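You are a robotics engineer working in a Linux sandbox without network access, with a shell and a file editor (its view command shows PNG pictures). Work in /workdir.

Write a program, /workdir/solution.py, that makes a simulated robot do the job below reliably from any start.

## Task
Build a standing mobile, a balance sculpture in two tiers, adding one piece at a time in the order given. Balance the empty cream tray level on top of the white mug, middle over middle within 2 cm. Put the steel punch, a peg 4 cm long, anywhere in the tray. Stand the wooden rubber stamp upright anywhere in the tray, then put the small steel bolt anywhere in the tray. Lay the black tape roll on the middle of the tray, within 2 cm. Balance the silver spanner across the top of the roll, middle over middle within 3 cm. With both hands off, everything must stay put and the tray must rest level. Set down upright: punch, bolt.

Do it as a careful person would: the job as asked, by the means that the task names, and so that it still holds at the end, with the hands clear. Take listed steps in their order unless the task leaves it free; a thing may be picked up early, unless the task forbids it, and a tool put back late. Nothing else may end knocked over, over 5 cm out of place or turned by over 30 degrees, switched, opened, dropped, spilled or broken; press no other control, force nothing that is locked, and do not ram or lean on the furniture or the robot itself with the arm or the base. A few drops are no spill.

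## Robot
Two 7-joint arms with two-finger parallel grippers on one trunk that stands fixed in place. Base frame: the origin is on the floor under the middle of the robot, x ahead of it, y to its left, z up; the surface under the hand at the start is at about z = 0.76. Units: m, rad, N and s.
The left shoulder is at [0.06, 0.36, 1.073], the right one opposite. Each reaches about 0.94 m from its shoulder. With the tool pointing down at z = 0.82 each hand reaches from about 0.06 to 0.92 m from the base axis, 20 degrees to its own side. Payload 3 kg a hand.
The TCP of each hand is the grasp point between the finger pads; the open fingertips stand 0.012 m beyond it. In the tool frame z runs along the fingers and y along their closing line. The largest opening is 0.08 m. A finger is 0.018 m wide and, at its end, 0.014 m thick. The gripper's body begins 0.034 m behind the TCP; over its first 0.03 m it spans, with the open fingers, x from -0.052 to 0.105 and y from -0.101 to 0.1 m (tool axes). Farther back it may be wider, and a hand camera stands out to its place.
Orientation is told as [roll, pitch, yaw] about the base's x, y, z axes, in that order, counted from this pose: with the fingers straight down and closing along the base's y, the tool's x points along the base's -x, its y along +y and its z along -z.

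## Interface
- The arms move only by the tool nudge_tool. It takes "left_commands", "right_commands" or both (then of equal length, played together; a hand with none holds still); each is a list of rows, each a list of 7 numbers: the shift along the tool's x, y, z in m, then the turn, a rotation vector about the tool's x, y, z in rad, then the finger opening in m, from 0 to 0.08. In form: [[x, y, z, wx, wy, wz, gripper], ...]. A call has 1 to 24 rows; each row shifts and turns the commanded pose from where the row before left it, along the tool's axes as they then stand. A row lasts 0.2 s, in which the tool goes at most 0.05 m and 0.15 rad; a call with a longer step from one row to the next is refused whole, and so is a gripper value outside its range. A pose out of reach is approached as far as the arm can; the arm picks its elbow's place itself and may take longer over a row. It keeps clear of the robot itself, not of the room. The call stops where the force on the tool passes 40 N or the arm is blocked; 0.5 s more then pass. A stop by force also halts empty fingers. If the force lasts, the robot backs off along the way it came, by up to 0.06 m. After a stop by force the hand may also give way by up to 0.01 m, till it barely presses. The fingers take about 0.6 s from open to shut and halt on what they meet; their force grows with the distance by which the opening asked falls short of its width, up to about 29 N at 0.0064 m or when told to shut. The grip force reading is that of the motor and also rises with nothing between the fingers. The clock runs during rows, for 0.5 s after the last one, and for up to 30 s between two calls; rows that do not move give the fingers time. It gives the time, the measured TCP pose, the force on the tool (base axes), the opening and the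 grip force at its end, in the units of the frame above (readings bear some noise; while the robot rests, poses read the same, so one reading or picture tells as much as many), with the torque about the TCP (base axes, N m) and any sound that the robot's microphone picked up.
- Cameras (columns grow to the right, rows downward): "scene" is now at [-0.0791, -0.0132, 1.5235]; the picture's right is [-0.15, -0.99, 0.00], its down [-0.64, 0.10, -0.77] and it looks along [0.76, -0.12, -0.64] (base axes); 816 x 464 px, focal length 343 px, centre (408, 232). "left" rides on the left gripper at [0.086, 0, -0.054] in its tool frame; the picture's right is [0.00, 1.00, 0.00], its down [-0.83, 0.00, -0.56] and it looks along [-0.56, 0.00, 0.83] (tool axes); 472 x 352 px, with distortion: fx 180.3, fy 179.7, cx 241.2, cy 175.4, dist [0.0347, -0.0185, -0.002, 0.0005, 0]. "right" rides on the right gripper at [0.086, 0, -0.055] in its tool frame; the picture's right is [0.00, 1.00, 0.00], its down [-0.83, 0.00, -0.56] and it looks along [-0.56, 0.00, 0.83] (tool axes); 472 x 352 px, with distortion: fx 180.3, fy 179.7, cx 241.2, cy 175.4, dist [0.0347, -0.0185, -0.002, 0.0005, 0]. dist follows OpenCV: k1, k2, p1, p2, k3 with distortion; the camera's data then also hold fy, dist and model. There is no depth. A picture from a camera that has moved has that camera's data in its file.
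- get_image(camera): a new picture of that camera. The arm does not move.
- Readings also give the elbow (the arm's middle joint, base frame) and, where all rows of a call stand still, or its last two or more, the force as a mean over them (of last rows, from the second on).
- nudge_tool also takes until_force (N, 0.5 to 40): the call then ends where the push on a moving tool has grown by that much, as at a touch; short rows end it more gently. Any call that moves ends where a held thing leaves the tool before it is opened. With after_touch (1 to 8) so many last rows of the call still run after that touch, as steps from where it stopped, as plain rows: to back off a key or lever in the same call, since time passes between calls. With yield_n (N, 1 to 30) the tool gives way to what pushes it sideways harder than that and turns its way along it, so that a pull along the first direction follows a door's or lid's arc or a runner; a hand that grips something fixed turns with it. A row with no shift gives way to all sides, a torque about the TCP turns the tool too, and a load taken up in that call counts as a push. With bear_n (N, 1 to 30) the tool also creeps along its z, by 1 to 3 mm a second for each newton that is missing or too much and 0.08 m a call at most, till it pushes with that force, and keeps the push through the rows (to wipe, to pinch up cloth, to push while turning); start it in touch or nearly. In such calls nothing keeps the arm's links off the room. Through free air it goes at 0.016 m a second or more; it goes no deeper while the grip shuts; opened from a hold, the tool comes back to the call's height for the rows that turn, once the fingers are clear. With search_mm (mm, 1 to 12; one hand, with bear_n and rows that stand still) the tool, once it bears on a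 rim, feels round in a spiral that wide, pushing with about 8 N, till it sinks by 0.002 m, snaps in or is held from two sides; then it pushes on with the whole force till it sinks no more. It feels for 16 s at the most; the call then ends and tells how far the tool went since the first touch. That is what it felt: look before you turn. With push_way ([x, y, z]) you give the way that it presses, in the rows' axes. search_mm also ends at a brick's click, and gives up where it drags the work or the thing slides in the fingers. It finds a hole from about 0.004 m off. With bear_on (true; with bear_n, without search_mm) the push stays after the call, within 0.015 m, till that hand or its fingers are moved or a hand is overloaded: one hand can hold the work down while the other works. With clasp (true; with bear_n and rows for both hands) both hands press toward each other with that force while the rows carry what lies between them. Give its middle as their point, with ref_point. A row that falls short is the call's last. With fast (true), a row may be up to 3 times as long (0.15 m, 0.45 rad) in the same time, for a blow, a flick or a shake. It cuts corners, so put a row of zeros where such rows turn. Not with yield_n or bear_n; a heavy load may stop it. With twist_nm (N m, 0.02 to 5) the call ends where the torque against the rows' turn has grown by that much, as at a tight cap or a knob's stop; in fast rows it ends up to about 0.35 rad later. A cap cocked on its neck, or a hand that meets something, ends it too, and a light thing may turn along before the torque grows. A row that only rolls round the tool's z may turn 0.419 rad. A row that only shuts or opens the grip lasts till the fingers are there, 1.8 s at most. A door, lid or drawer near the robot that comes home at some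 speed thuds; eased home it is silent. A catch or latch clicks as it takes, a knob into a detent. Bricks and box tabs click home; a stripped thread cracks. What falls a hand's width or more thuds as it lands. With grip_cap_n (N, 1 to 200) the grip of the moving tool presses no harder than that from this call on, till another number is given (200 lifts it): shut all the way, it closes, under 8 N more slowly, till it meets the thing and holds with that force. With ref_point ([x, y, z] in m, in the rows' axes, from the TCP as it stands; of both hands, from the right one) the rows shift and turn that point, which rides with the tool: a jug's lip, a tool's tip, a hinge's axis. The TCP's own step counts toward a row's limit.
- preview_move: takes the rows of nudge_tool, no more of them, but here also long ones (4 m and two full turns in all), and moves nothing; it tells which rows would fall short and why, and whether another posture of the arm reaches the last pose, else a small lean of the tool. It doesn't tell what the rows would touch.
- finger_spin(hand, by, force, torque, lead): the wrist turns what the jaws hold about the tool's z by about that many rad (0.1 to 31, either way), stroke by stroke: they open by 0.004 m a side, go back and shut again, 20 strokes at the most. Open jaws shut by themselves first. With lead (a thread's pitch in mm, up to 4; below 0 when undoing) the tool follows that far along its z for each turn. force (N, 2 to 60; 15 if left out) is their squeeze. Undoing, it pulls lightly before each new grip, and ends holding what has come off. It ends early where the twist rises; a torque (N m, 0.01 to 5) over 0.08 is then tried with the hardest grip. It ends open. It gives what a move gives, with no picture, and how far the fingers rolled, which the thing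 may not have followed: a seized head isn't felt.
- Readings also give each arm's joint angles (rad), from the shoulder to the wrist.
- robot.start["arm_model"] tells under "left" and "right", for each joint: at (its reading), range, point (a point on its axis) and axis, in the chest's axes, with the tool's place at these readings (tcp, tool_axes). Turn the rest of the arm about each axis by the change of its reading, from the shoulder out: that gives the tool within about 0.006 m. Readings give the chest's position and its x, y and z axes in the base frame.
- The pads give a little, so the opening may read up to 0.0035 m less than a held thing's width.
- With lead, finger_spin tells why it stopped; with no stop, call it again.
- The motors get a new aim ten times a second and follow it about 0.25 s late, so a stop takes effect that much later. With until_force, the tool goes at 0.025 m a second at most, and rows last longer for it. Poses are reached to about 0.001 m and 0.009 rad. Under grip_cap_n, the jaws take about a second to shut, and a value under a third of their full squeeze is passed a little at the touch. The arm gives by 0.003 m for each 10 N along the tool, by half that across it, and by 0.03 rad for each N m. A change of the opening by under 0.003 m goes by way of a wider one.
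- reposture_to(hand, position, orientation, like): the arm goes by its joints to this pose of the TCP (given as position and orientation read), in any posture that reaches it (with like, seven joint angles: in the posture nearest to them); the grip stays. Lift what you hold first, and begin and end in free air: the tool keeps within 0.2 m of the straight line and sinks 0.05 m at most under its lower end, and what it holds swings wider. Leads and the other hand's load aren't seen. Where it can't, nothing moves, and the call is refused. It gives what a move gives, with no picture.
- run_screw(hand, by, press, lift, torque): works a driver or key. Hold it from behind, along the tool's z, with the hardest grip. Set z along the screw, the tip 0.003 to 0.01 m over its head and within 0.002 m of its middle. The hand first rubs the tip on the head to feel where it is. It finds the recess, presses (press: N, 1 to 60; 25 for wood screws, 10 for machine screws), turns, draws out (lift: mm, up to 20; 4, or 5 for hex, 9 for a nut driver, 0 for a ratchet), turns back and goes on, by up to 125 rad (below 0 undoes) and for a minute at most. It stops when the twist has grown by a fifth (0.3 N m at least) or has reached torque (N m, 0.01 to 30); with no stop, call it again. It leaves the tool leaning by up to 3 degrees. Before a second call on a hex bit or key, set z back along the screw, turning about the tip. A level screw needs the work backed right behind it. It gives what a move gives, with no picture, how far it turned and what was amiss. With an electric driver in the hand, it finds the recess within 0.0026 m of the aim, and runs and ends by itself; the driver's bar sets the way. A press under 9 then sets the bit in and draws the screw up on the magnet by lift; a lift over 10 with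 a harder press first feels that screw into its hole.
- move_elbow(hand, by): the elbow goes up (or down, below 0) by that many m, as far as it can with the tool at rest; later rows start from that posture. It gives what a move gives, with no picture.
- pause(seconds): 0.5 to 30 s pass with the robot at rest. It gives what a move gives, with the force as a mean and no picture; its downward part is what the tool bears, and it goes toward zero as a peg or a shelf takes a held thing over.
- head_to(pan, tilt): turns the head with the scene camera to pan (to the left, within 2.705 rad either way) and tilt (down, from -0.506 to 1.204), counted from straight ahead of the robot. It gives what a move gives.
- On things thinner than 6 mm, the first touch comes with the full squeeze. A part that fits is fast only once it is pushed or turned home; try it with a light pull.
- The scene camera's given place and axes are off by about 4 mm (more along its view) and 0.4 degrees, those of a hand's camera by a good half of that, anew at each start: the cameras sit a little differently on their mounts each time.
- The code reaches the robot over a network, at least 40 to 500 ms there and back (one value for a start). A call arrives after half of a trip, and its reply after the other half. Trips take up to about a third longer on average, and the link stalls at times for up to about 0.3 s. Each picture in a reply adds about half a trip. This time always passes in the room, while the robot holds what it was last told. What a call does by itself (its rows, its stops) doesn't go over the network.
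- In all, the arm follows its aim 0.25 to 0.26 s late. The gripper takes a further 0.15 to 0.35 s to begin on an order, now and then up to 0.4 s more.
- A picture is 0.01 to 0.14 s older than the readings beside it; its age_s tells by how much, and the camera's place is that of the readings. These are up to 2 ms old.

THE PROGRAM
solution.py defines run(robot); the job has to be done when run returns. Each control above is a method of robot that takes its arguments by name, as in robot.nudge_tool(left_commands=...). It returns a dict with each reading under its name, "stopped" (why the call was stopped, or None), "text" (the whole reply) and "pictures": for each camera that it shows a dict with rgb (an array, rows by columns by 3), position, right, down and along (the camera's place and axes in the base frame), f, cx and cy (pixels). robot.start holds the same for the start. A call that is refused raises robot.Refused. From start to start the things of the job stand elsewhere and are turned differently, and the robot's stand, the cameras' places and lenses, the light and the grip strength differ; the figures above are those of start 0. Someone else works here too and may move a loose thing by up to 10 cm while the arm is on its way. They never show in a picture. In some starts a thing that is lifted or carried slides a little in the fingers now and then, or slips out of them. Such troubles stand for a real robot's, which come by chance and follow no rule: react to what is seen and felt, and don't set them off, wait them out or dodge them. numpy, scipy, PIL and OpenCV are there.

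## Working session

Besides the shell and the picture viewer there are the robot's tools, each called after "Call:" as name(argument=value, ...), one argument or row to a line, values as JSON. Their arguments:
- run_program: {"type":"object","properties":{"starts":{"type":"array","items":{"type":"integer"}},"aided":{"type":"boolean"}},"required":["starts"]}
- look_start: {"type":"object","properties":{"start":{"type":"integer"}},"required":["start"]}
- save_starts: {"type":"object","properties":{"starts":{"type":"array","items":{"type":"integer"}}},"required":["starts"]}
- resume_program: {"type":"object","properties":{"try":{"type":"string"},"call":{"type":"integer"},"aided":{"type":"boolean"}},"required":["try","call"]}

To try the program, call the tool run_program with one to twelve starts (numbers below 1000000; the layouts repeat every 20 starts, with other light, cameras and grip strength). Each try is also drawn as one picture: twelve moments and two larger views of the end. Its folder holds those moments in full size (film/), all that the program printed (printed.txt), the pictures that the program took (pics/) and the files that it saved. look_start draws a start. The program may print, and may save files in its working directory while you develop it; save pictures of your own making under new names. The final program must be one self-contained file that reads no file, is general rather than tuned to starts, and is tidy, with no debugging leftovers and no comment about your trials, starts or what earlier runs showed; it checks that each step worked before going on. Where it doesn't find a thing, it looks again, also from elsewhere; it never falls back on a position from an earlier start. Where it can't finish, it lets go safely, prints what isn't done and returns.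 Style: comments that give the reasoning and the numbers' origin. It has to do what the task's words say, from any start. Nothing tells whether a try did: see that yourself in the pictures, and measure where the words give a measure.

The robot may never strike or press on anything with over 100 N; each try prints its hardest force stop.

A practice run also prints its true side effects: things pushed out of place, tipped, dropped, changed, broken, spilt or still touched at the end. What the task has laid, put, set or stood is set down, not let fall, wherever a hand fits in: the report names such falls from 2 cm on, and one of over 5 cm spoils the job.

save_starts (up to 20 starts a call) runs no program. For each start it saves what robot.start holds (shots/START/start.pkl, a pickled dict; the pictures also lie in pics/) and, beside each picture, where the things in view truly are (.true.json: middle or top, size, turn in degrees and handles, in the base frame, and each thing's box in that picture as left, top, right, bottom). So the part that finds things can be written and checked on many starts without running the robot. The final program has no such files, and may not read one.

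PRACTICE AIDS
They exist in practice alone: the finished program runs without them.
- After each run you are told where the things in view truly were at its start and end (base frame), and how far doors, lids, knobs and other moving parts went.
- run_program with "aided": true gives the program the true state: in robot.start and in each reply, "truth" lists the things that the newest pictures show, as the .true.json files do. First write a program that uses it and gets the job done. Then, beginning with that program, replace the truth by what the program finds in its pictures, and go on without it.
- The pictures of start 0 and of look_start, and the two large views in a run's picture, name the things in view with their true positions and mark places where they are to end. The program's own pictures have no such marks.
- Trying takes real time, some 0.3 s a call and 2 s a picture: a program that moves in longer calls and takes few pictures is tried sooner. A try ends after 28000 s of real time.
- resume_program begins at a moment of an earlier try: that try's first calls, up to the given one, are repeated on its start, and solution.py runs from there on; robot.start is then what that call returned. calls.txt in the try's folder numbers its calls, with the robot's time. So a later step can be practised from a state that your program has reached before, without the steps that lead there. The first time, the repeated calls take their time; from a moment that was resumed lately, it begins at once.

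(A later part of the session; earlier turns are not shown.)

```bash
cd /workdir; wc -l src/*.py; cat build.sh; cat src/e_job.py
```

```text
   332 src/a_geometry.py
   239 src/b_arm.py
   341 src/c_plan.py
   306 src/d2_find.py
   307 src/d_view.py
   720 src/e_job.py
   245 src/e_job0.py
    86 src/x_aided.py
    73 src/y_inject.py
  2649 total
#!/bin/bash
# build.sh [extra parts...]: concatenates the sources into solution.py
cd /workdir; cat src/a_geometry.py src/d_view.py src/d2_find.py src/b_arm.py src/c_plan.py src/e_job.py "$@" > solution.py; python -m py_compile solution.py; python -m pyflakes solution.py 2>/dev/null | head
# --------------------------------------------------------------------------------------
# The job: looking, handling, and deciding what comes next.
# --------------------------------------------------------------------------------------

# Wide views of the bench for a hand's camera, 0.36 m over it: (hand, distance from the
# shoulder, direction, pitch). Those at the first distance cover the ground between them.
WIDE_VIEWS = [(hand, radius, SIDE[hand] * (first + 0.7 * k), pitch)
              for radius, first, pitch in ((0.56, -0.5, 0.3), (0.66, -0.8, 0.1), (0.42, -0.9, 0.3))
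              for hand in HANDS for k in range(4)]
TOLERANCE = {"tray": 0.02, "roll": 0.02, "spanner": 0.03}       # middle over middle, from the task


class Workplace:
    """What the robot knows of the things, and how it finds out."""

    def __init__(self, robot):
        self.robot = robot
        self.arms = {hand: Arm(robot, hand) for hand in HANDS}
        self.bench = Bench()
        self.things = {}                # name: pose
        self.unsure = set()             # things to be looked for before the job goes on
        self.doubted = {}               # (name, kind of look): where it seemed to be gone from
        self.aim, self.mishaps = None, []       # as (hand, tool pose)
        self.begun = False
        self.look("scene")      # where the parked arms are going to hide the bench

    def space(self, things, *leaving_out, least=ENOUGH):
        return Space(neighbours(things, *leaving_out), self.bench, self.mishaps, least)

    def look(self, camera):
        picture, arm = self.robot.get_image(camera=camera)["pictures"][camera], self.arms.get(camera)
        view = View(picture, arm.tool @ arm.camera if arm else camera_pose(picture), arm)
        self.bench.add(view)
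        return view

    def travel(self, hand, aim):
        """Brings an empty hand to a pose, wide open, with the other arm out of its way."""
        self.park(other_hand(hand))
        if self.arms[hand].wound():
            self.park(hand)
        self.aim = hand, aim
        self.fly(self.arms[hand], aim)
        return self.arms[hand]

    def park(self, hand):
        """Beside the bench's middle and at shoulder height, an arm hides nothing from the head."""
        arm, aim = self.arms[hand], tool_frame(SHOULDER[hand] + 0.45 * heading(SIDE[hand]), SIDE[hand])
        if apart(arm.tool, aim) > 0.03:
            try:
                self.fly(arm, aim)
            except Blocked:     # with a joint at its stop, it can still get clear of the bench
                with contextlib.suppress(Blocked):
                    arm.rise_to(aim[2, 3])
                arm.jammed = True
        if arm.wound() or abs(arm.joints[2] - PARKED[2]) > 0.4:
            arm.unwind(aim)

    def fly(self, arm, aim):
        tools = route(arm, aim, self.things, self.bench)
        arm.rise_to(tools[0, 2, 3], 0.02)
        arm.opening = WIDE_OPEN
        arm.follow(tools, 0.045)
        if arm.tool[2, 3] > aim[2, 3] + 0.004:
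            arm.go(aim)

    def wide_view(self, hand, radius, azimuth, pitch):
        self.travel(hand, tool_frame(SHOULDER[hand] + radius * heading(azimuth) - 0.03 * UP, azimuth, pitch))
        return self.look(hand)

    def head_view(self):
        for hand in HANDS:
            self.park(hand)
        return self.look("scene")

    def wide_views(self):
        """The wide views that have bench in their middle, as the robot may stand aslant to it."""
        from_edge = self.bench.room(~self.bench.top)
        return [(hand, radius, azimuth, pitch) for hand, radius, azimuth, pitch in WIDE_VIEWS
                if self.bench.at(from_edge, SHOULDER[hand] + (radius + 0.05) * heading(azimuth)) > 0.06]

    def looks_around(self, near):
        """Ever new views of the bench, beginning with those nearest to a pose."""
        def distance(wide):
            return 0 if near is None else np.linalg.norm(SHOULDER[wide[0]] + wide[1] * heading(wide[2]) - near[:3, 3])
        for k, wide in enumerate(sorted(self.wide_views()[::-1], key=distance)):
            if k == 2:
                yield self.head_view()
            yield self.wide_view(*wide)

    def known(self):
        """The things that can be relied on to hide or to carry others."""
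        return without(self.things, *(self.unsure - {"mug", "tray"}))

    def identify(self, views, name, rests):
        """Whether close views show the thing near where it was expected; its pose is then kept."""
        lead, things = self.things[name], self.known()
        if name == "tray" and fallen(lead):
            fit = fit_leaning(views[-1], [lead])
        else:
            shift = 0.03 if name in ("tray", "roll") else 0.016
            spot = middle(name, lead)
            poses = [pose for view in views for pose in poses_near(view, name, spot, things, shift, rests)]
            if name == "spanner" and name in self.unsure and tray_is_up(things) and apart(lead, things["tray"]) < 0.2:
                poses += lodged_poses(views, things, spot)
            fit = best_fit(views, name, poses + [lead], things)
        # From close by the bolt scores 0.45 or so, while a shadow or a stray corner can reach 0.3.
        if not plausible(views[-1], name, fit, things) or fit.score < 0.33:
            return False
        self.things[name] = with_handle(views[-1], fit.pose, things) if name == "mug" else fit.pose
        return True

    def close_view(self, name, z, avoid):
        """A look at a thing from the height z, away from the given camera places, or None."""
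        for hand, tool, eye in vantages(name, self.things, z, self.space(self.things), self.arms):
            if all(np.linalg.norm((other - eye)[:2]) > 0.09 for other in avoid):
                return self.look(self.travel(hand, tool).hand)
        return None

    def confirm(self, view, name, rests):
        """Whether a close view shows the thing. From one side, a standing peg looks just like
        one that lies along the line of sight, and a slanting spanner much like a level one
        at another height, so these take a second view."""
        if not self.identify([view], name, rests):
            return False
        low, high = extent(name, self.things[name])
        if len(rests) == 1 or not (name in PEGS or (name == "spanner" and high > BENCH_Z + MUG_TOP / 2)):
            return True
        second = self.close_view(name, low + 0.06 if name in PEGS else high + 0.11, [view.eye])
        return not second or self.identify([view, second], name, rests)

    def region(self, name, near):
        """Where to look for a thing: on the bench, in reach, and no farther from where it was than
        a push or a bounce takes it, since tall things stand round the work area. The corners of
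        other steel things look much like a peg, so that is not sought where the bench is crowded."""
        reach = np.min([np.linalg.norm((Bench.GRID - SHOULDER[hand])[..., :2], axis=2) for hand in HANDS], 0)
        strayed = 0 if near is None else np.linalg.norm((Bench.GRID - near[:3, 3])[..., :2], axis=2)
        crowding = ndimage.uniform_filter(self.bench.clutter().astype(float), 15)
        return self.bench.top & (reach < 0.92) & (strayed < 0.33) & ((crowding < 0.2) | (name not in PEGS))

    def find(self, name, views=(), rests=None):
        """Follows up leads, the last known place first, until a close look shows the thing.
        A lead is tried from three sides at most; without leads, the bench is viewed anew."""
        rests, last = rests or RESTS[name], self.things.get(name)
        leads, tried = [] if last is None else [(9.0, last), (0.5, last), (0.0, last)], []
        near = self.things.get("mug") if last is None and self.begun else last      # it fell off the tray
        wider, others, known = self.looks_around(near), without(self.things, name), without(self.known(), name)
        while len(tried) < 16:
            fits = [fit for view in views for fit in search(view, name, known, self.region(name, near), rests)]
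            for fit in fits:        # views that agree on a place add their weight to it
                support = sum(merit(other) for other in fits if apart(other.pose, fit.pose) < 0.025)
                leads.append((0.5 + support + merit(fit), fit.pose))
            if not leads:
                views = list(itertools.islice(wider, 1))
                if not views:
                    break
                continue
            leads.sort(key=lambda lead: lead[0])
            lead, views = leads.pop()[1], []
            eyes = [eye for pose, eye in tried if apart(pose, lead) < 0.02]
            if len(eyes) < 3:
                self.unsure.add(name)
                self.things[name] = lead
                view = self.close_view(name, hover_height(name, lead), eyes)
                if view and self.confirm(view, name, rests):
                    self.unsure.discard(name)
                    self.bench.bare |= self.bench.top & self.bench.covered_by({name: self.things[name]})
                    return
                if view:
                    views, tried = [view], tried + [(lead, view.eye)]
                self.things = others | ({} if last is None else {name: last})
        raise Impasse(name, "can't be found")

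    def survey(self):
        """Finds what has no known place. The large things come first: their outlines then
        can't be taken for small ones. Before the robot has touched any, they all stand upright."""
        views = [self.head_view()]
        views += [self.wide_view(*wide) for wide in self.wide_views() if wide[1] == WIDE_VIEWS[0][1]]
        for name in LOOKS:
            if name not in self.things:
                self.find(name, views, RESTS[name] if self.begun else RESTS[name][:1])

    def doubt(self, name, look):
        """A thing seems gone in this kind of look; tells whether it is to be searched for. If
        that was done before and it was found just there, it is only hard to see."""
        place = middle(name, self.things[name])
        if np.linalg.norm(self.doubted.get((name, look), np.inf) - place) < 0.008:
            return False
        self.doubted[name, look] = place
        self.unsure.add(name)
        return True

    def review(self, view, *leaving_out):
        """The things that a hand's view shows in passing to be where they were. Such a view is
        too slanting to improve on their poses."""
        seen = set()
        for name, pose in without(self.things, *leaving_out).items():
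            if np.linalg.norm(pose[:3, 3] - view.eye) < 0.3:
                fit = fit_thing(view, name, pose, self.things, 0.008)
                if plausible(view, name, fit, self.things):
                    seen.add(name)
                elif fit.seen > 0.6 and fit.score < 0.65 * LOOKS[name].least:
                    self.doubt(name, "in passing")
        return seen

    def glance(self, *names):
        """Whether the head, with both arms away, sees these things where they should be. Its
        camera's error, up to 17 mm on the bench, is measured on the first and allowed for."""
        first, view = self.things[names[0]], self.head_view()
        error = (fit_thing(view, names[0], first, self.things, 0.02).pose - first)[:3, 3]
        things = {name: shifted(pose, error) for name, pose in self.things.items()}
        return all(fit_thing(view, name, things[name], things, 0.008).score > 0.7 * LOOKS[name].least for name in names)


class Handler(Workplace):
    """Takes things, carries them and sets them down."""

    def sight(self, arm, name, tolerance, light=0.85):
        """Makes sure that a thing under the hand, and its neighbours, are where they were.
        light: the share of the usual score that is asked for in the hand's shade."""
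        view, pose = self.look(arm.hand), self.things[name]
        fit = fit_thing(view, name, pose, self.things, 0.002 if name == "tray" and fallen(pose) else 0.008)
        clear = fit.score > light * LOOKS[name].least
        if not (clear and apart(fit.pose, pose) < tolerance) and self.doubt(name, "under the hand"):
            raise Trouble(f"the {name} isn't where it was")
        self.review(view, name)
        if self.unsure:
            raise Trouble(f"something near the {name} isn't where it was")
        return fit.pose if clear else pose

    def grip(self, name, move):
        """Closes in on a thing in three stages, with a look at each: someone may move it."""
        hold, pick, self.begun = move.hold, move.pick, True
        arm = self.travel(move.hand, at_height(pick, hover_height(name, self.things[name])))
        for last_stage in (False, True):
            self.things[name] = self.sight(arm, name, 0.004 if last_stage else 0.008)
            pick = min(grasps(name, self.things[name], hold, pitch_of(pick)), default=pick,
                       key=lambda tool: np.abs(tool - pick)[:3].sum() + 10 * apart(tool, pick))
            arm.opening, gently = hold.width + hold.play, 1.0 if pick[2, 3] > BENCH_Z + MUG_TOP else 4.0
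            if hand_clearance(pick, arm.opening, obstacle_points(neighbours(self.things, name))) < SCANT / 2:
                raise Trouble(f"there is less room round the {name} than it seemed")
            if not last_stage:
                arm.settle(at_height(pick, extent(name, self.things[name])[1] + 0.027), 0.025)
            elif name == "spanner" or (name in PEGS and fallen(self.things[name])):
                # These are so flat that the fingertips may meet what they lie on.
                arm.settle(shifted(pick, 0.005 * UP), 0.01, until_force=gently)
                if arm.feel_down(pick[2, 3], 0.0005, gently):
                    arm.go(shifted(arm.tool, 0.0005 * UP))
            else:
                arm.settle(pick, 0.01, until_force=gently)
        self.sight(arm, name, 0.007, light=0.65)
        arm.set_fingers(0.0)
        if arm.empty() or (abs(arm.gap - hold.width) > 0.004 and hold not in END_HOLDS):
            arm.set_fingers(hold.width + hold.play)
            raise Blocked(f"the fingers didn't close on the {name} as they should")
        arm.load, arm.held = name, inverse(arm.tool) @ self.things[name]
        return arm

    def take(self, name, move):
        arm = self.grip(name, move)
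        arm.rise_to(arm.tool[2, 3] + LIFT[name], 0.01)
        if tray_is_up(self.things) and not raised(name, self.things[name]):
            self.draw_out(arm)
        return arm

    def draw_out(self, arm):
        """A load that reaches under the tray's edge is moved out from there before it goes up."""
< truncated lines 280-437 >
...so it goes on from any mishap."""

    def __init__(self, robot):
        super().__init__(robot)
        self.laid = {}          # name: where the hand set it down in the sculpture
        self.tray_plan = None   # the pose that the tray is going to have on the mug
        self.stuck = set()      # things in the sculpture that no hand gets at
        self.buried = None      # a piece for which the sculpture is being taken down
        self.tries_to_turn = 5  # after these, the spanner stays on the face that it fell on
        self.taken_down = self.mug_shifted = self.checked = False

    def to_be_turned(self, name, pose):
        return face_down(name, pose) and self.tries_to_turn > 0

    def in_place(self, name):
        """Whether a thing is as the task wants it and was set down there by the hand: what fell
        into place is lifted and set down properly. Half of the task's tolerance is kept in
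        reserve, or 3 mm of it where the thing can't be corrected."""
        if name not in self.laid or name in self.unsure:
            return False
        pose, base = self.things[name], self.things[{"tray": "mug", "spanner": "roll"}.get(name, "tray")]
        if not upright(name, pose) or not raised(name, pose) or self.to_be_turned(name, pose):
            return False
        if name in TOLERANCE:
            return apart(pose, base) < (TOLERANCE[name] - 0.003 if name in self.stuck else TOLERANCE[name] / 2)
        # A small piece that has been nudged may stay, as long as it leaves the roll its place.
        nudge = np.linalg.norm(middle(name, pose) - self.laid[name])
        from_middle = np.linalg.norm(transform(inverse(base) @ pose, RIMS[name])[:, :2], axis=1).min()
        return nudge < 0.01 or (nudge < 0.04 and (from_middle > 0.062 or "roll" in self.laid))

    def to_do(self):
        return list(itertools.dropwhile(self.in_place, STEPS))

    def future(self, name):
        """The things as they will stand when it is this one's turn."""
        things = dict(self.things)
        for earlier in STEPS[:STEPS.index(name)]:
            if not raised(earlier, things[earlier]):
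                planned = earlier == "tray" and self.tray_plan is not None
                things[earlier] = self.tray_plan if planned else goals_of(earlier, things)[0].pose
        return things

    def move_aside(self, name):
        """Moves a thing to a free spot from which it can go straight into the sculpture. A
        fallen one is stood up or, if that can't be done where it lies, laid where it can."""
        pose, later = self.things[name], self.future(name)
        if on_edge(name, pose) or not (upright(name, pose) or fallen(pose)):
            return self.topple(name)
        now, then, goals = self.space(self.things, name), self.space(later, name), goals_of(name, later)
        if self.to_be_turned(name, pose):
            self.tries_to_turn -= 1
            move = turning(pose, now)
            if move:
                return self.turn_over(move)
        tools = np.array([shifted(tool, 0.1 * UP)
                          for goal in goals for tool in grasps(name, goal.pose, HOLDS[name], 0.0)])
        givers = [hand for hand in HANDS if arm_posture(hand, tools)[0].any()]

        def onward(goal):
            if self.to_be_turned(name, goal.pose):
                return turning(goal.pose, now)
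            if fallen(goal.pose):
                return direct_move(name, goal.pose, [Goal(frame(middle(name, goal.pose)), True)], now, RIGHTING)
            return direct_move(name, goal.pose, goals, then, UPRIGHT)
        rest, pitches = rest_of(name, pose), UPRIGHT + LEANING
        tight = self.space(self.things, name, least=SCANT)
        if propped(name, pose):
            ways = [(rest, picks(name, pose, tight, pitches + (0.85,), [hold]))
                    for hold in END_HOLDS for rest in RESTS[name][:2]]
        else:
            ways = [(np.eye(4), picks(name, pose, now, RIGHTING))] if fallen(pose) and name != "spanner" else []
            steep = pitches + (0.85,) * (name not in ("tray", "roll"))
            ways += [(rest, picks(name, pose, now, pitches)),
                     (rest, picks(name, pose, tight, steep, makeshift_holds(name, pose)))]
        for rest, options in ways:
            hands = [{hand for _, hand, _, _ in options}, HANDS if fallen(rest) else givers]
            obstacles, found = [without(self.things, name), without(later, name)], []
            for goal in free_spots(name, rest, pose[:3, 3], hands, obstacles, self.bench)[:200]:
                first = best_move(name, pose, options[:24], [goal], now)
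                second = first and onward(goal)
                if second:
                    found.append((min(first.score, second.score) + 0.3 * (first.score + second.score), first, goal))
                if len(found) == 8:
                    break
            if found:
                _, move, goal = max(found, key=lambda entry: entry[0])
                self.laid.pop(name, None)
                return self.transfer(name, move, lambda: [goal])
        raise Impasse(name, "can't be moved from where it is")

    def move_one_aside(self, names):
        """Moves the first of these things that can be moved; tells whether there was one."""
        for name in names:
            try:
                self.move_aside(name)
                return True
            except Impasse:
                continue
        return False

    def overshadowed(self, name):
        """Whether the tray, once on the mug, will be in the way of a hand that takes this piece."""
        later = self.future(name)
        return apart(later[name], later["mug"]) < 0.27 and not any(
            score > 0.012 for score, *_ in picks(name, later[name], self.space(later, name), UPRIGHT))

    def in_the_way(self, name):
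        """The fewest loose things, nearest first, that have to go before a hand gets at a thing."""
        near = sorted((other for other in STEPS if other != name and not raised(other, self.things[other])),
                      key=lambda other: gap_between(self.things, name, other))
        for count in range(len(near) + 1):
            if picks(name, self.things[name], self.space(self.things, name, *near[:count]), UPRIGHT + LEANING):
                return near[:count]
        return []

    def shift_mug(self, name):
        """Sets the bare mug 4 cm farther from a thing that it hems in; tells whether it did. That
        is done once, and without turning it, so that the mug doesn't end out of its place."""
        mug, others = self.things["mug"], without(self.things, "mug", name)
        if self.mug_shifted or raised("tray", self.things["tray"]) or gap_between(self.things, name, "mug") > 0.1:
            return False
        room = self.bench.room(self.bench.covered_by(others) | self.bench.clutter() | ~self.bench.top)
        places = [shifted(mug, 0.04 * heading(yaw)) for yaw in TURNS]
        goals = [Goal(place, False, -gap_between(self.things | {"mug": place}, name, "mug"))
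                 for place in places if self.bench.at(room, transform(place, RIMS["mug"])).min() > 0.01]
        goals = [goal for goal in goals if -goal.cost > gap_between(self.things, name, "mug") + 0.015]
        space = self.space(self.things, "mug")
        move = next(filter(None, (direct_move("mug", mug, [goal], space, UPRIGHT)
                                  for goal in sorted(goals, key=lambda goal: goal.cost))), None)
        if move:
            arm = self.grip("mug", move)
            self.mug_shifted, self.aim = True, (arm.hand, shifted(arm.tool, (move.place - move.pick)[:3, 3]))
            arm.rise_to(arm.tool[2, 3] + 0.012, 0.01)
            self.set_down(arm, self.aim[1])
        return move is not None

    def clear(self, names):
        """Moves one of these things aside or, failing that, what hems it in; tells whether it did."""
        return (self.move_one_aside(names) or any(self.move_one_aside(self.in_the_way(name)) for name in names)
                or any(map(self.shift_mug, names)))

    def add(self, name):
        """One move toward having this thing in the sculpture. That is entered with upright
        fingers only; what they can't take where it stands is first moved to where they can."""
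        pose, space = self.things[name], self.space(self.things, name)
        if self.to_be_turned(name, pose):
            return self.move_one_aside([name])
        move = upright(name, pose) and direct_move(name, pose, goals_of(name, self.things), space, UPRIGHT)
        if not move:
            if not self.clear([name]):
                raise Impasse(name, "can't be moved from where it is")
            return
        if name == "tray":
            self.tray_plan = move.place @ inverse(move.pick) @ pose
            if self.clear(list(filter(self.overshadowed, PIECES))):
                return
            if not raised(name, pose) and not self.glance("mug") and self.doubt("mug", "from the head"):
                return
        self.laid.pop(name, None)
        arm = self.take(name, move)
        place = self.carry(arm, lambda: goals_of(name, self.things), move.place, regrip=True)
        self.laid[name] = middle(name, place @ arm.held)
        seen = self.set_down(arm, place)
        if name == PIECES[-1]:
            self.unsure |= set(STEPS) - seen

    def dig_out(self, name):
        """Takes the sculpture down, a piece at a time, until a thing under it or in it can be moved."""
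        standing = [other for other in STEPS if other != name and raised(other, self.things[other])]
        if not standing:
            self.buried = None
            return
        try:
            if name in self.unsure:
                self.find(name)
            self.move_aside(name)
            self.buried = None
        except Impasse:
            unsure = self.unsure & {name}       # put off, or no other thing could be taken
            self.unsure -= unsure
            try:
                self.move_aside(standing[-1])
            finally:
                self.unsure |= unsure

    def step(self):
        """Does the next thing that is needed; tells whether the job is done."""
        for arm in self.arms.values():
            if arm.load:
                self.put_down(arm)
        if "tray" in self.unsure:
            self.find("tray")
        if "tray" in self.things and (fallen(self.things["tray"]) or not raised("tray", self.things["tray"])):
            # What was up on a tray that has come down may be anywhere now.
            self.things = {name: pose for name, pose in self.things.items() if name == "tray" or not raised(name, pose)}
            self.unsure &= set(self.things)
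            self.laid.clear()
            if fallen(self.things["tray"]):
                self.unsure.clear()
                self.move_aside("tray")
                self.unsure |= set(self.things)
        if len(self.things) < len(SHAPES):
            self.survey()
        for name in LOOKS:
            if name == "mug" and raised("tray", self.things["tray"]):
                self.unsure.discard(name)       # it is where the tray is
            if name in self.unsure and name != self.buried:
                self.find(name)
        if self.buried:
            self.dig_out(self.buried)
            return False
        to_do = self.to_do()
        if not to_do:
            if self.checked or self.glance("tray", "stamp", "roll", "spanner"):
                return True
            self.checked, self.unsure = True, set(STEPS)
            return False
        # The order is part of the task: what is in the tray before its turn comes out again.
        early = [name for name in to_do[1:] if off_bench(name, self.things[name])]
        if early:
            self.move_aside(early[-1])
        elif not self.move_one_aside(name for name in to_do[1:] if not upright(name, self.things[name])):
            self.add(to_do[0])
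        return False

    def note(self, trouble):
        """After a fall or a knock, nothing near the hand can be taken for granted."""
        if not isinstance(trouble, (Dropped, Blocked)) or self.aim is None:
            return
        arm = self.arms[self.aim[0]]
        if isinstance(trouble, Dropped):
            self.unsure.add(arm.load)
            if arm.tool[2, 3] > self.aim[1][2, 3] + 0.015:      # from lower down, it is as good as set down
                self.laid.pop(arm.load, None)
            self.come_down(arm)
        else:
            self.mishaps.append(self.aim)
        self.unsure |= {name for name, pose in self.things.items() if apart(pose, arm.tool) < 0.13}
        if "tray" in self.things and apart(self.things["tray"], arm.tool) < 0.17:
            self.unsure |= {name for name in STEPS if name in self.things and raised(name, self.things[name])}

    def way_out(self, name):
        """What no hand gets at in the sculpture may do as it is. If not, or if a piece has got
        under the tray's edge, it is worth taking the sculpture down for, once."""
        if len(self.things) < len(SHAPES):
            return False
        pose, tray = self.things[name], self.things["tray"]
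        if raised(name, pose) and name not in self.stuck | self.unsure:
            self.stuck.add(name)
            self.laid[name] = middle(name, pose)
            if self.in_place(name):
                return True
            del self.laid[name]
        if self.taken_down or name not in PIECES or not raised("tray", tray) or apart(pose, tray) > 0.25:
            return False
        self.buried, self.taken_down = name, True
        return True

    def work(self):
        """A job without mishaps takes about ten steps, and each mishap two or three more."""
        for _ in range(60):
            try:
                if self.step():
                    return
            except Impasse as impasse:
                print(f"Stuck: {impasse}.")
                if not self.way_out(impasse.name):
                    return
            except Trouble as trouble:
                print(f"Looking again: {trouble}.")
                self.note(trouble)

    def withdraw(self):
        """Leaves both hands empty and clear, whatever has happened."""
        for hand, arm in self.arms.items():
            for _ in range(3):
                try:
                    if arm.load:
                        arm.feel_down(BENCH_Z, 0.002)
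                        self.let_go(arm)
                    self.park(hand)
                    break
                except Dropped:
                    self.come_down(arm)
                except Trouble:
                    continue


def run(robot):
    job = Job(robot)
    try:
        job.work()
    except Exception as error:      # whatever went wrong, the hands still have to let go
        print(f"Stopped by {error!r}.")
    job.withdraw()
    left = job.to_do()
    print(f"Not done: {', '.join(left)}." if left else "The mobile stands.")
```

```bash
cd /workdir; sed -n 255,425p src/e_job.py
```

```text
        arm.load, arm.held = name, inverse(arm.tool) @ self.things[name]
        return arm

    def take(self, name, move):
        arm = self.grip(name, move)
        arm.rise_to(arm.tool[2, 3] + LIFT[name], 0.01)
        if tray_is_up(self.things) and not raised(name, self.things[name]):
            self.draw_out(arm)
        return arm

    def draw_out(self, arm):
        """A load that reaches under the tray's edge is moved out from there before it goes up."""
        tray = self.things["tray"]
        way, points = unit((arm.tool - tray)[:3, 3] * [1, 1, 0]), transform(arm.tool @ arm.held, RIMS[arm.load])
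        length = next(length for length in np.arange(0, 1, 0.01)
                      if not over_or_under(tray, points + length * way, 0.015).any())
        if length:
            arm.go(shifted(arm.tool, length * way), 0.01, until_force=5.0)

    def check_hold(self, arm, regrip):
        """Looks how the load hangs. With regrip, a hold that has lost much is given up. Of
        the tray the camera sees only the wall in the fingers, which tells nothing."""
        name, view = arm.load, self.look(arm.hand)
        expected = arm.tool @ arm.held
        pose = self.things[name] = expected if name == "tray" else fit_held(view, name, expected, arm.tool)
        arm.held = inverse(arm.tool) @ pose
        if regrip and (expected[2, 3] - pose[2, 3] > 0.006 or pose[:3, 2] @ expected[:3, 2] < np.cos(0.12)):
            raise Trouble(f"the {name} has slid in the fingers")
        return view

    def check_mug(self, arm):
        """The held tray hides the mug from its own hand and from the head, so the free arm looks
        in under it, from its own side. So flat a view places the mug to about 12 mm."""
        mug = self.things["mug"]
        tools = [tool_frame(mug[:3, 3] - 0.33 * heading(yaw) + 0.22 * UP, yaw, -0.55)
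                 for yaw in -SIDE[arm.hand] * np.array([1.0, 1.3, 1.6, 1.9])]
        scores = self.space(self.things).rate(arm.hand, tools, WIDE_OPEN)
        if not np.isfinite(scores.max()):
            return
        self.fly(arm, tools[np.argmax(scores)])
        view = self.look(arm.hand)
        self.park(arm.hand)
        # It is within 0.1 m, and the tray has to keep clear of it on the way down.
        poses = [pose for shift in (0.012, 0.1)
                 for pose in poses_near(view, "mug", mug[:3, 3], self.things, shift, RESTS["mug"])]
        fit = best_fit([view], "mug", poses, self.things)
        if (fit.score < 0.3 or apart(fit.pose, mug) > 0.017) and self.doubt("mug", "from the side"):
            self.things["mug"] = fit.pose

    def carry(self, arm, goals, like=None, regrip=False):
        """Brings the load over the best of goals() and gives the tool pose that sets it down."""
        name = arm.load
        self.check_hold(arm, regrip)
        for _ in range(4):
            best = best_place(name, arm.hand, arm.held, arm.gap, goals(), self.space(self.things, name), like)
            if not best:
                raise Trouble(f"there is no room for the {name} as it is held")
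            place = like = best[1]
            self.aim = arm.hand, place
            if apart(place, arm.tool) < 0.008 and np.linalg.norm(turn_between(place, arm.tool)) < 0.12:
                return place
            tools = route(arm, place, without(self.things, name), self.bench)
            arm.rise_to(tools[0, 2, 3], 0.02)
            upward = raised(name, place @ arm.held)
            top = int(np.argmax(tools[:, 2, 3] > tools[-1, 2, 3] - 0.002))
            if upward and name != "tray" and top < 50:      # a last look before it passes over the sculpture
                arm.follow(tools[:top + 1], 0.025)
                self.check_hold(arm, regrip)
                tools = tools[top:]
            arm.follow(tools, 0.025)
            self.review(self.check_hold(arm, False), name, *(without(self.things, *STEPS) if upward else self.things))
            if upward and name == "tray":
                self.check_mug(self.arms[other_hand(arm.hand)])
            if upward and self.unsure:
                raise Trouble(f"what should carry the {name} isn't as it was")
        raise Trouble(f"the {name} doesn't come to rest over its place")

    def set_down(self, arm, place):
        """Lowers the load till it is felt to touch, lets go, and looks at the result. Gives
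        the names of the things that this look confirms."""
        name, z = arm.load, place[2, 3]
        slack = 0.02 if name == "tray" else 0.008       # by which a slide may have gone unseen
        arm.settle(shifted(place, (slack + 0.004) * UP), 0.012)
        # A first touch that comes too early may be noise; a real one comes again at once.
        touched = arm.feel_down(z - 0.01) and (arm.tool[2, 3] < z + 0.004 or arm.feel_down(z - 0.01))
        if not touched or (raised(name, place @ arm.held) and arm.tool[2, 3] > z + slack):
            arm.rise_to(z + 0.025, 0.01)
            raise Blocked(f"the {name} didn't touch down where it should")
        self.let_go(arm)
        view, expected = self.look(arm.hand), self.things[name]
        if (not self.identify([view], name, RESTS[name]) or apart(self.things[name], expected) > 0.005
                or self.things[name][:3, 2] @ expected[:3, 2] < 0.9):
            self.unsure.add(name)
        return self.review(view, name) | {name}

    def come_down(self, arm):
        """Notes that the load now rests on what is under it. A spanner that falls on the tray's
        wall most likely stands against it, and the hand has to keep above that."""
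        name, pose = arm.load, arm.tool @ arm.held
        place = middle(name, pose)
        place[2] = level_under(name, place, without(self.things, name))
        arm.load, self.things[name] = None, frame(place, yaw_of(stance(name, pose))) @ rest_of(name, pose)
        if name == "spanner" and raised(name, pose) and tray_is_up(self.things) and not spanner_on_roll(self.things):
            tray = self.things["tray"]
            if over_or_under(tray, transform(pose, RIMS[name]), 0.0).any():
                touch, outward = min(wall_points(tray), key=lambda wall: np.linalg.norm((wall[0] - place)[:2]))
                self.things[name] = standing_line(touch, outward, (0.04, 0.0))

    def let_go(self, arm):
        name = arm.load
        self.come_down(arm)
        arm.set_fingers(arm.gap + LET_GO)
        arm.rise_to(extent(name, self.things[name])[1] + 0.03, 0.01)
        arm.opening = WIDE_OPEN
        arm.rise_to(hover_height(name, self.things[name]))

    def transfer(self, name, move, goals):
        arm = self.take(name, move)
        return self.set_down(arm, self.carry(arm, goals, move.place, regrip=True))

    def put_down(self, arm):
        """Frees a hand: its load goes on the nearest free part of the bench, upright if it can."""
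        name, pose = arm.load, arm.tool @ arm.held
        others, rest = without(self.things, name), rest_of(name, pose)
        for rest in RESTS[name][:2] if name == "spanner" else [np.eye(4), rest]:
            goals = free_spots(name, rest, pose[:3, 3], [[arm.hand]], [others], self.bench)[:60]
            if best_place(name, arm.hand, arm.held, arm.gap, goals, self.space(others)):
                return self.set_down(arm, self.carry(arm, lambda: goals))
        raise Impasse(name, "has no place to be put down")

    def turn_over(self, move):
        """Lets the spanner hang by its ring, and lays it down again with its ends changed round."""
        arm = self.grip("spanner", move)
        start, end = arm.tool, shifted(arm.tool, (move.place - move.pick)[:3, 3])
        arm.set_fingers(0.0, HINGE_SQUEEZE)
        arm.follow(swing(start, end), 0.015)
        arm.held = arm.held @ frame((-0.153, 0, 0.0084), pitch=np.pi)       # about the ring's middle
        self.aim = arm.hand, end
        arm.follow(swing(end, start)[:0:-1], 0.012)
        arm.feel_down(end[2, 3], force=2.0)
        self.let_go(arm)
        self.unsure.add("spanner")

    def topple(self, name):
        """Tips the spanner off its edge, or a peg off its tip, with the shut fingers and toward
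        where there is room. The fingertips pass just over the spanner's middle line, and so
        over all of it once it is flat; on a peg they meet the top 5 mm."""
        pose, space, options = self.things[name], self.space(self.things, name, least=SCANT), []
        low, high = extent(name, pose)
        spot = middle(name, pose) + (0.026 if name == "spanner" else high - low + 0.007) * UP
        ways = [pose[:3, 2], -pose[:3, 2]] if name == "spanner" else [heading(yaw) for yaw in TURNS[::2]]
        around = space.points[space.points[:, 2] > low + 0.005, :2]
        for hand, way, yaw in itertools.product(HANDS, ways, TURNS[::6]):
            tools = [tool_frame(spot + way * length, np.arctan2(way[1], way[0]) + yaw) for length in (-0.028, 0.004)]
            landing = np.linalg.norm(around - (spot + 0.04 * way)[:2], axis=1)
            options.append((space.rate(hand, tools, 0.0).min() + 0.3 * landing.min(initial=0.1), hand, *tools))
        score, hand, start, end = max(options, key=lambda option: option[0])
        if not np.isfinite(score):
            raise Impasse(name, "stands the wrong way up where no hand gets at it")
        arm = self.travel(hand, at_height(start, hover_height(name, pose)))
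        self.sight(arm, name, 0.006)
        arm.opening = 0.0
        arm.go(shifted(start, 0.03 * UP))
        arm.go(start, 0.01, until_force=1.0)
        self.unsure.add(name)
        arm.go(end, 0.005, until_force=1.0)


class Job(Handler):
    """Decides each step from where the things are, so it goes on from any mishap."""
```

```bash
cd /workdir; cat src/d2_find.py
```

```text
# --------------------------------------------------------------------------------------
# Finding a thing: its colour gives places to try, its edges decide.
# --------------------------------------------------------------------------------------

# colour: the map in which it makes a blob; size: that blob's radius; period: the turn after
# which it looks the same (0 if round); least: the edge score from which a fit counts, set
# between what the thing itself and what other things score; share: the least part of its
# outline that has its colour (polished steel mirrors the bench, the roll is mostly black).
Look = namedtuple("Look", "colour size period least share")
LOOKS = {"tray": Look("pale", 0.070, np.pi, 0.55, 0.75), "mug": Look("pale", 0.035, 2 * np.pi, 0.50, 0.7),
         "roll": Look("wood", 0.035, 0, 0.45, 0.0), "stamp": Look("wood", 0.018, np.pi, 0.40, 0.4),
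         "spanner": Look("pale", 0.040, 2 * np.pi, 0.38, 0.3), "punch": Look("pale", 0.010, np.pi, 0.40, 0.05),
         "bolt": Look("pale", 0.007, np.pi / 3, 0.27, 0.05)}
STEEL = ("spanner", "punch", "bolt")


def ramp(values, low, high):
    return np.clip((values - low) / (high - low), 0, 1)


def colours(view):
    """How much each pixel looks like the green bench, like wood or card, or pale. Ratios
    make this independent of the light."""
    red, green, blue = cv2.GaussianBlur(view.rgb, (0, 0), 0.7).transpose(2, 0, 1)
    bench = ramp((green - red) / (green + red + 20), 0.06, 0.14) * ramp(green / (blue + 1), 0.85, 1.0)
    warmth = (red - blue) / (red + blue + 20)       # white is within 0.1 of 0 in any light
    wood = ramp(warmth, 0.10, 0.18) * (red > green)
    level = np.median(green[bench > 0.9]) if np.any(bench > 0.9) else 100
    pale = (1 - bench) * (1 - wood) * ramp(warmth, -0.20, -0.14) * ramp(green / level, 0.4, 0.8)
    maps = {"bench": bench, "wood": wood, "pale": pale}
    return {name: (values * view.open).astype(np.float32) for name, values in maps.items()}


def silhouette(view, things, grow=0):
    """1 where the things appear, widened by so many pixels."""
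    mask = np.zeros(view.open.shape, np.uint8)
    for name, pose in things.items():
        for part in SHAPES[name].parts:
            pixels = view.project(along(contour(view.eye, part, pose), 0.002)[0])
            pixels = pixels[pixels[:, 0] > -1000]
            if len(pixels) > 2:
                cv2.fillConvexPoly(mask, cv2.convexHull((4 * pixels).round().astype(np.int32)), 1, shift=2)
    return cv2.dilate(mask, cv2.getStructuringElement(cv2.MORPH_ELLIPSE, (2 * grow + 1,) * 2))


def colouring(view, name, pose, things):
    """The share of each colour inside a thing's outline, and of bench in a band round it."""
    per_mm = 0.001 * view.focal[0] / max((pose[:3, 3] - view.eye) @ view.axes[2], 0.02)
    body = silhouette(view, {name: pose})
    distance = cv2.distanceTransform(1 - body, cv2.DIST_L2, 3)
    free = (view.open > 0) & (silhouette(view, without(things, name), 2) == 0)
    inside, band = free & (body > 0), free & (distance > 1.2 + per_mm) & (distance < 2.5 + 8 * per_mm)
    shares = {colour: values[inside].sum() / max(inside.sum(), 1) for colour, values in view.colours.items()}
    return shares, view.colours["bench"][band].sum() / max(band.sum(), 1)


def fit_thing(view, name, pose, things, shift, turn=0.12, rounds=6):
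    """The best fit of a thing that may have slid and turned so far on what it rests on."""
    hidden = screen(view.eye, name, pose, things)
    freedoms = sliding(stance(name, pose), shift, shift, turn if LOOKS[name].period else 0)
    return fit_edges([view], lambda view, pose: edges(view, name, pose, hidden),
                     pose, freedoms, middle(name, pose), rounds)


def merit(fit):
    """A fit's score, less where little of the thing is in sight: few edges fit anywhere."""
    return fit.score * min(fit.seen / 0.6, 1)


def poses_near(view, name, spot, things, shift, rests):
    """The best fitting poses of a thing near a spot, however it is turned: one in each posture."""
    for rest in rests:
        period = 2 * np.pi if fallen(rest) else LOOKS[name].period
        count = max(int(np.ceil(period / 0.45)), 1)
        rough = [fit_thing(view, name, frame(spot, yaw) @ rest, things, shift, period / count / 2, 2)
                 for yaw in np.linspace(0, period, count, endpoint=False)]
        fine = [fit_thing(view, name, fit.pose, things, shift / 4) for fit in sorted(rough, key=merit)[-3:]]
        yield max(fine, key=merit).pose


def with_handle(view, mug, things):
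    """The mug, turned so that it covers most of what is pale. Its edges alone would rather have the
    handle out of sight, where it can't misfit."""
    gain = (view.colours["pale"] - 0.5 * view.open) * (1 - silhouette(view, without(things, "mug"), 2))
    return max((mug @ frame(yaw=yaw) for yaw in np.arange(48) * np.pi / 24),
               key=lambda pose: np.sum(gain * silhouette(view, {"mug": pose})))


def lying_lines(things):
    """The poses in which the spanner can lie across the sculpture. It rests on the highest chord
    between two supports, one on each side of its middle, if that is not too steep to hold it."""
    spots = transform(at_height(things["tray"], 0), lattice((-0.1, -0.085, 0), (0.1, 0.085, 0), 0.005))
    arms = np.arange(0.002, 0.085, 0.004)
    for yaw in TURNS / 2:
        ahead, behind = (shaft_supports(spots[:, None] + way * arms[:, None] * heading(yaw), things) for way in (1, -1))
        slopes = ((ahead[:, :, None] - behind[:, None]) / (arms[:, None] + arms)).reshape(len(spots), -1)
        levels = np.tile(behind, len(arms)) + slopes * np.tile(arms, len(arms))
        for spot, level, slope in zip(spots, levels.max(1), slopes[np.arange(len(spots)), levels.argmax(1)]):
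            if abs(slope) < 1.1:
                yield frame(spot + (level - SHAFT_UNDER) * UP, yaw, -np.arctan(slope))


def standing_line(touch, outward, offset):
    """The spanner with one end on the bench, leaning on this point of the tray's wall. offset:
    of that end from under the point, outward and along the wall."""
    across = np.cross(UP, outward)
    foot = touch * [1, 1, 0] + offset[0] * outward + offset[1] * across + (BENCH_Z + 0.002) * UP
    x = unit(touch - foot)
    y = unit(across - x * (across @ x))
    pose = frame(foot + 0.085 * x)
    pose[:3, :3] = np.transpose([x, y, np.cross(x, y)])
    return pose @ frame(-0.0042 * UP)


def wall_points(tray):
    """Points just outside the tray's rim, each with the way outward."""
    points, directions = along(transform(tray, box(0.114, 0.099, TRAY_TOP, 0.016)), 0.007)
    return list(zip(points, np.cross(directions, UP)))


def standing_lines(tray, near):
    """The poses in which a spanner that fell off the sculpture near some place can stand on the
    bench: it is longer than the tray is high."""
    offsets = lattice((-0.03, -0.05), (0.12, 0.05), 0.008)
    for touch, outward in wall_points(tray):
        if np.linalg.norm((touch - near)[:2]) < 0.14:
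            yield from (standing_line(touch, outward, offset) for offset in offsets)


def likeliest_lines(views, lines, things, count):
    """Some distinct ones of the spanner's poses that have edges along the two sides of its shaft."""
    lines = np.array(list(lines)).reshape(-1, 4, 4)
    sides = lattice((-0.08, -0.0065, 0.005), (0.08, 0.0065, 0.005), 0.016)
    scores = np.zeros(len(lines))
    for view, first in itertools.product(views, range(0, len(lines), 2000)):
        poses = lines[first:first + 2000]
        points = sides @ poses[:, :3, :3].transpose(0, 2, 1) + poses[:, None, :3, 3]
        found = view.sample(view.field(3), view.project(points))
        matches = np.sum(found * view.crossings(points, poses[:, None, :3, 0]), -1)
        points = points.reshape(-1, 3)
        unseen = along_walls(view.eye, things["tray"], points)
        for name, ceiling in (("tray", 0.0), ("roll", ROLL_TOP - 0.01)):
            if name in things:
                loop = contour(view.eye, SHAPES[name].parts[0], things[name])
                unseen |= covers(view.eye, loop, points, 0) & (points[:, 2] < things[name][2, 3] + ceiling)
        scores[first:first + 2000] += np.where(unseen.reshape(matches.shape), 0, matches).mean(1)
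    chosen = []
    for line in lines[np.argsort(-scores)[:400]]:
        if all(np.abs(transform(line, sides) - transform(other, sides)).max() > 0.015 for other in chosen):
            chosen.append(line)
    return chosen[:count]


def lodged_poses(views, things, near):
    """The best fitting poses of a spanner that has fallen on the sculpture or against it."""
    options = [(line, roll) for line in likeliest_lines(views, lying_lines(things), things, 8) for roll in (0, np.pi)]
    options += [(line, roll) for line in likeliest_lines(views, standing_lines(things["tray"], near), things, 5)
                for roll in TURNS[::3]]
    fits = []
    for (line, roll), end in itertools.product(options, (0, np.pi)):
        pose = line @ frame(0.0042 * UP, end, roll=roll) @ frame(-0.0042 * UP)
        freedoms = sliding(line, 0.02 if tilt_of(line) < 0.8 else 0.004, 0.006, 0.08) + [(0, 0, 0, *0.12 * line[:3, 1])]
        for view in views:
            hidden = screen(view.eye, "spanner", pose, things)
            fit = fit_edges([view], lambda view, pose: edges(view, "spanner", pose, hidden), pose, freedoms)
            pose, freedoms = fit.pose, 0.5 * np.array(freedoms)
        fits.append(fit)
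    return [fit.pose for fit in sorted(fits, key=merit)[-8:]]


def best_fit(views, name, poses, things):
    """The pose that the views agree on best. A mishap has to show clearly; most of all a spanner
    on edge, whose outline is little more than a line and fits along any straight edge."""
    def agreed(pose):
        fits = [fit_thing(view, name, pose, things, 0.002) for view in views]
        lodged = tilt_of(stance(name, pose)) > 1e-3
        doubt = 0.12 if on_edge(name, pose) else 0.03 if lodged else 0.0 if upright(name, pose) else 0.02
        if name == "spanner" and "tray" in things and off_bench(name, pose):
            shaft = transform(pose, lattice((-0.08, 0, 0.004), (0.08, 0, 0.004), 0.004))
            doubt += np.any(shaft[:, 2] < shaft_supports(shaft, things) - 0.008)    # it can't pass through things
        return fits[-1]._replace(score=np.mean([fit.score for fit in fits]) - doubt)
    return max(map(agreed, poses), key=merit)


def fit_leaning(view, poses):
    """The best fit of a tray that leans on the mug, from the likeliest of these poses. Free to
    tilt, its edges would fit the shadows inside it as well, so only its pale outline is used."""
    patches, _ = ndimage.label(ndimage.binary_opening(view.colours["pale"] > 0.5, np.ones((5, 5))))
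    middles = view.project(np.array([pose[:3, 3] for pose in poses]))
    votes = np.bincount(ndimage.map_coordinates(patches, middles.T[::-1], order=0), minlength=2)
    pale = ndimage.binary_fill_holes(patches == 1 + np.argmax(votes[1:]))
    depth = ndimage.distance_transform_edt(pale) - ndimage.distance_transform_edt(~pale)

    def overlap(pose):
        body = silhouette(view, {"tray": pose}) * view.open > 0
        return np.sum(body & pale) / max(np.sum(body | pale), 1)

    def refined(pose):
        for scale in (10, 3, 1):        # pixels of misfit from which a point counts less
            points = along(contour(view.eye, SHAPES["tray"].parts[0], pose), 0.008)[0]
            points = points[view.sample(view.open, view.project(points)) > 0.99]
            if len(points) < 30:
                return Fit(0.0, 0.0, pose)

            def misfit(motion):
                pixels = view.project(transform(moved(np.eye(4), motion, pose[:3, 3]), points))
                return ndimage.map_coordinates(depth, pixels.T[::-1], order=1, mode="nearest")
            most = np.repeat([0.03, 0.3], 3)
            best = optimize.least_squares(misfit, np.zeros(6), bounds=(-most, most), x_scale=most,
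                                          loss="cauchy", f_scale=scale, max_nfev=20)
            pose = moved(pose, best.x, pose[:3, 3])
        return fit_thing(view, "tray", pose, {}, 0.001, 0.005)
    return max(map(refined, sorted(poses, key=overlap)[-10:]), key=lambda fit: overlap(fit.pose))


def leaning_poses(mug):
    """Poses of a tray that has tipped over the mug's rim, and slid down to the bench or been
    caught by the handle."""
    poses = [frame(mug[:3, 3] + 0.04 * heading(yaw) + MUG_TOP * UP, yaw, tilt) @ frame((slid, 0, 0), turn)
             for yaw in TURNS for tilt in (0.5, 0.7, 0.9, 1.1) for slid in (0.0, 0.04, 0.08) for turn in TURNS[:12:3]]
    return [pose for pose in poses if extent("tray", pose)[0] > BENCH_Z - 0.015]


def seeds(view, name, things, region, count=5):
    """Places on the bench at which the picture has a blob of the thing's colour and size."""
    look, unknown = LOOKS[name], 1 - silhouette(view, without(things, name), 2)
    pixels = view.project(Bench.GRID + RIMS[name][:, 2].max() / 2 * UP)
    plan = view.sample(view.colours[look.colour] * unknown, pixels)
    if name in STEEL:       # small and slim: where the bench is mostly covered, it is something else
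        clutter = view.sample((view.open - view.colours["bench"] - view.colours["wood"]) * unknown, pixels)
        plan *= ramp(cv2.GaussianBlur(clutter, (0, 0), 0.02 / Bench.CELL), 0.55, 0.3)
    sigma = 0.7 * look.size / Bench.CELL
    blob = cv2.GaussianBlur(plan, (0, 0), sigma) - cv2.GaussianBlur(plan, (0, 0), 2.5 * sigma)
    peaks = (blob == ndimage.maximum_filter(blob, 2 * int(sigma) + 3)) & region & (blob > 0.01)
    return list(Bench.GRID[peaks][np.argsort(-blob[peaks])[:count]])


def seeds_in_tray(view, name, things, count=3):
    """Places on the tray's floor at which the picture has something darker than the floor."""
    x, y = np.meshgrid(np.linspace(-0.1, 0.1, 101), np.linspace(-0.085, 0.085, 86))      # 2 mm cells
    floor = transform(things["tray"], np.dstack([x, y, np.full(x.shape, TRAY_FLOOR)]))
    pixels = view.project(floor + 0.004 * UP)
    pieces = {other: things[other] for other in PIECES if other in things and other != name}
    free = view.sample(view.open * (1 - silhouette(view, pieces, 2)), pixels) > 0.9
    if not free.any():
        return []
    blue = view.sample(view.rgb, pixels)[..., 2]
    dark = free * ramp(blue / np.median(blue[free]), 0.8, 0.5)
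    blob = cv2.GaussianBlur(dark, (0, 0), 350 * LOOKS[name].size)
    peaks = (blob == ndimage.maximum_filter(blob, 11)) & (blob > 0.02)
    return list(floor[peaks][np.argsort(-blob[peaks])[:count]])


def plausible(view, name, fit, things):
    """Whether a fit is good enough, and has the right colours, to be the thing."""
    look = LOOKS[name]
    if merit(fit) < look.least * (1 if view.on_hand else 0.8):      # the head's picture is coarser
        return False
    for other, pose in without(things, name, "tray", "roll").items() if name not in ("tray", "roll") else ():
        nearest = 0.009 if "spanner" in (name, other) else 0.015
        if np.linalg.norm(middle(name, fit.pose) - middle(other, pose)) < nearest:
            return False        # that is the other thing
    if name == "tray" and view.on_hand and raised(name, fit.pose) and not fallen(fit.pose):
        return fit.score > 0.65         # a level tray fits to 0.73 or more, a tipped one to 0.57 at most
    if name in PEGS and off_bench(name, fit.pose):      # the tray's own edges fit a peg astride its wall
        return in_tray(things["tray"], transform(fit.pose, RIMS[name]) + UP).mean() > 0.75
    if off_bench(name, fit.pose) or propped(name, fit.pose):
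        return True         # the colours are for things that have the bench behind them
    inside, bench_around = colouring(view, name, fit.pose, things)
    # Steel has bench all round it, unless it is at the bench's edge; it then has to fit a third better.
    alone = bench_around > (0.35 if fit.score > 1.35 * look.least else 0.6)
    return inside[look.colour] >= look.share and (alone or name not in STEEL)


def search(view, name, things, region, rests):
    """The plausible fits of a thing in a picture."""
    spots = seeds(view, name, things, region)
    if name in PIECES and "tray" in things and not fallen(things["tray"]):
        spots += seeds_in_tray(view, name, things)
    base = {"tray": "mug", "spanner": "roll"}.get(name)
    if base in things:
        spots.append(at_height(things[base], level_under(name, things[base][:3, 3], things))[:3, 3])
    shift = {"tray": 0.04, "roll": 0.055}.get(name, max(LOOKS[name].size, 0.014))   # how far off a seed may be
    fits = [best_fit([view], name, poses_near(view, name, spot, things, shift, rests), things) for spot in spots]
    if not any(plausible(view, name, fit, things) for fit in fits):
        if name == "tray" and "mug" in things:
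            fits = [fit_leaning(view, leaning_poses(things["mug"]))]
        elif name == "spanner" and tray_is_up(things):
            fits = [best_fit([view], name, lodged_poses([view], things, view.eye), things)]
    return [fit for fit in fits if plausible(view, name, fit, things)]


def fit_held(view, name, pose, tool):
    """Where a thing hangs in the fingers, given where it should. It may have slid down or
    swung; that is believed only if it fits clearly better, as the hand shades the thing."""
    across = tool[:3, 1]

    def fit(sunk, sink, swing):
        freedoms = [(0, 0, sink, 0, 0, 0), (0, 0, 0, *swing * across), (0, 0, 0, *0.6 * swing * np.cross(across, UP)),
                    (0, 0, 0, 0, 0, 0.1)]
        return fit_edges([view], lambda view, pose: edges(view, name, pose),
                         shifted(pose, -sunk * UP), freedoms, tool[:3, 3])
    slid = max((fit(sunk, 0.005, 0.15) for sunk in (0.004, 0.013, 0.022)), key=lambda fit: fit.score)
    return slid.pose if slid.score > fit(0, 0.002, 0.04).score + 0.14 else pose
```

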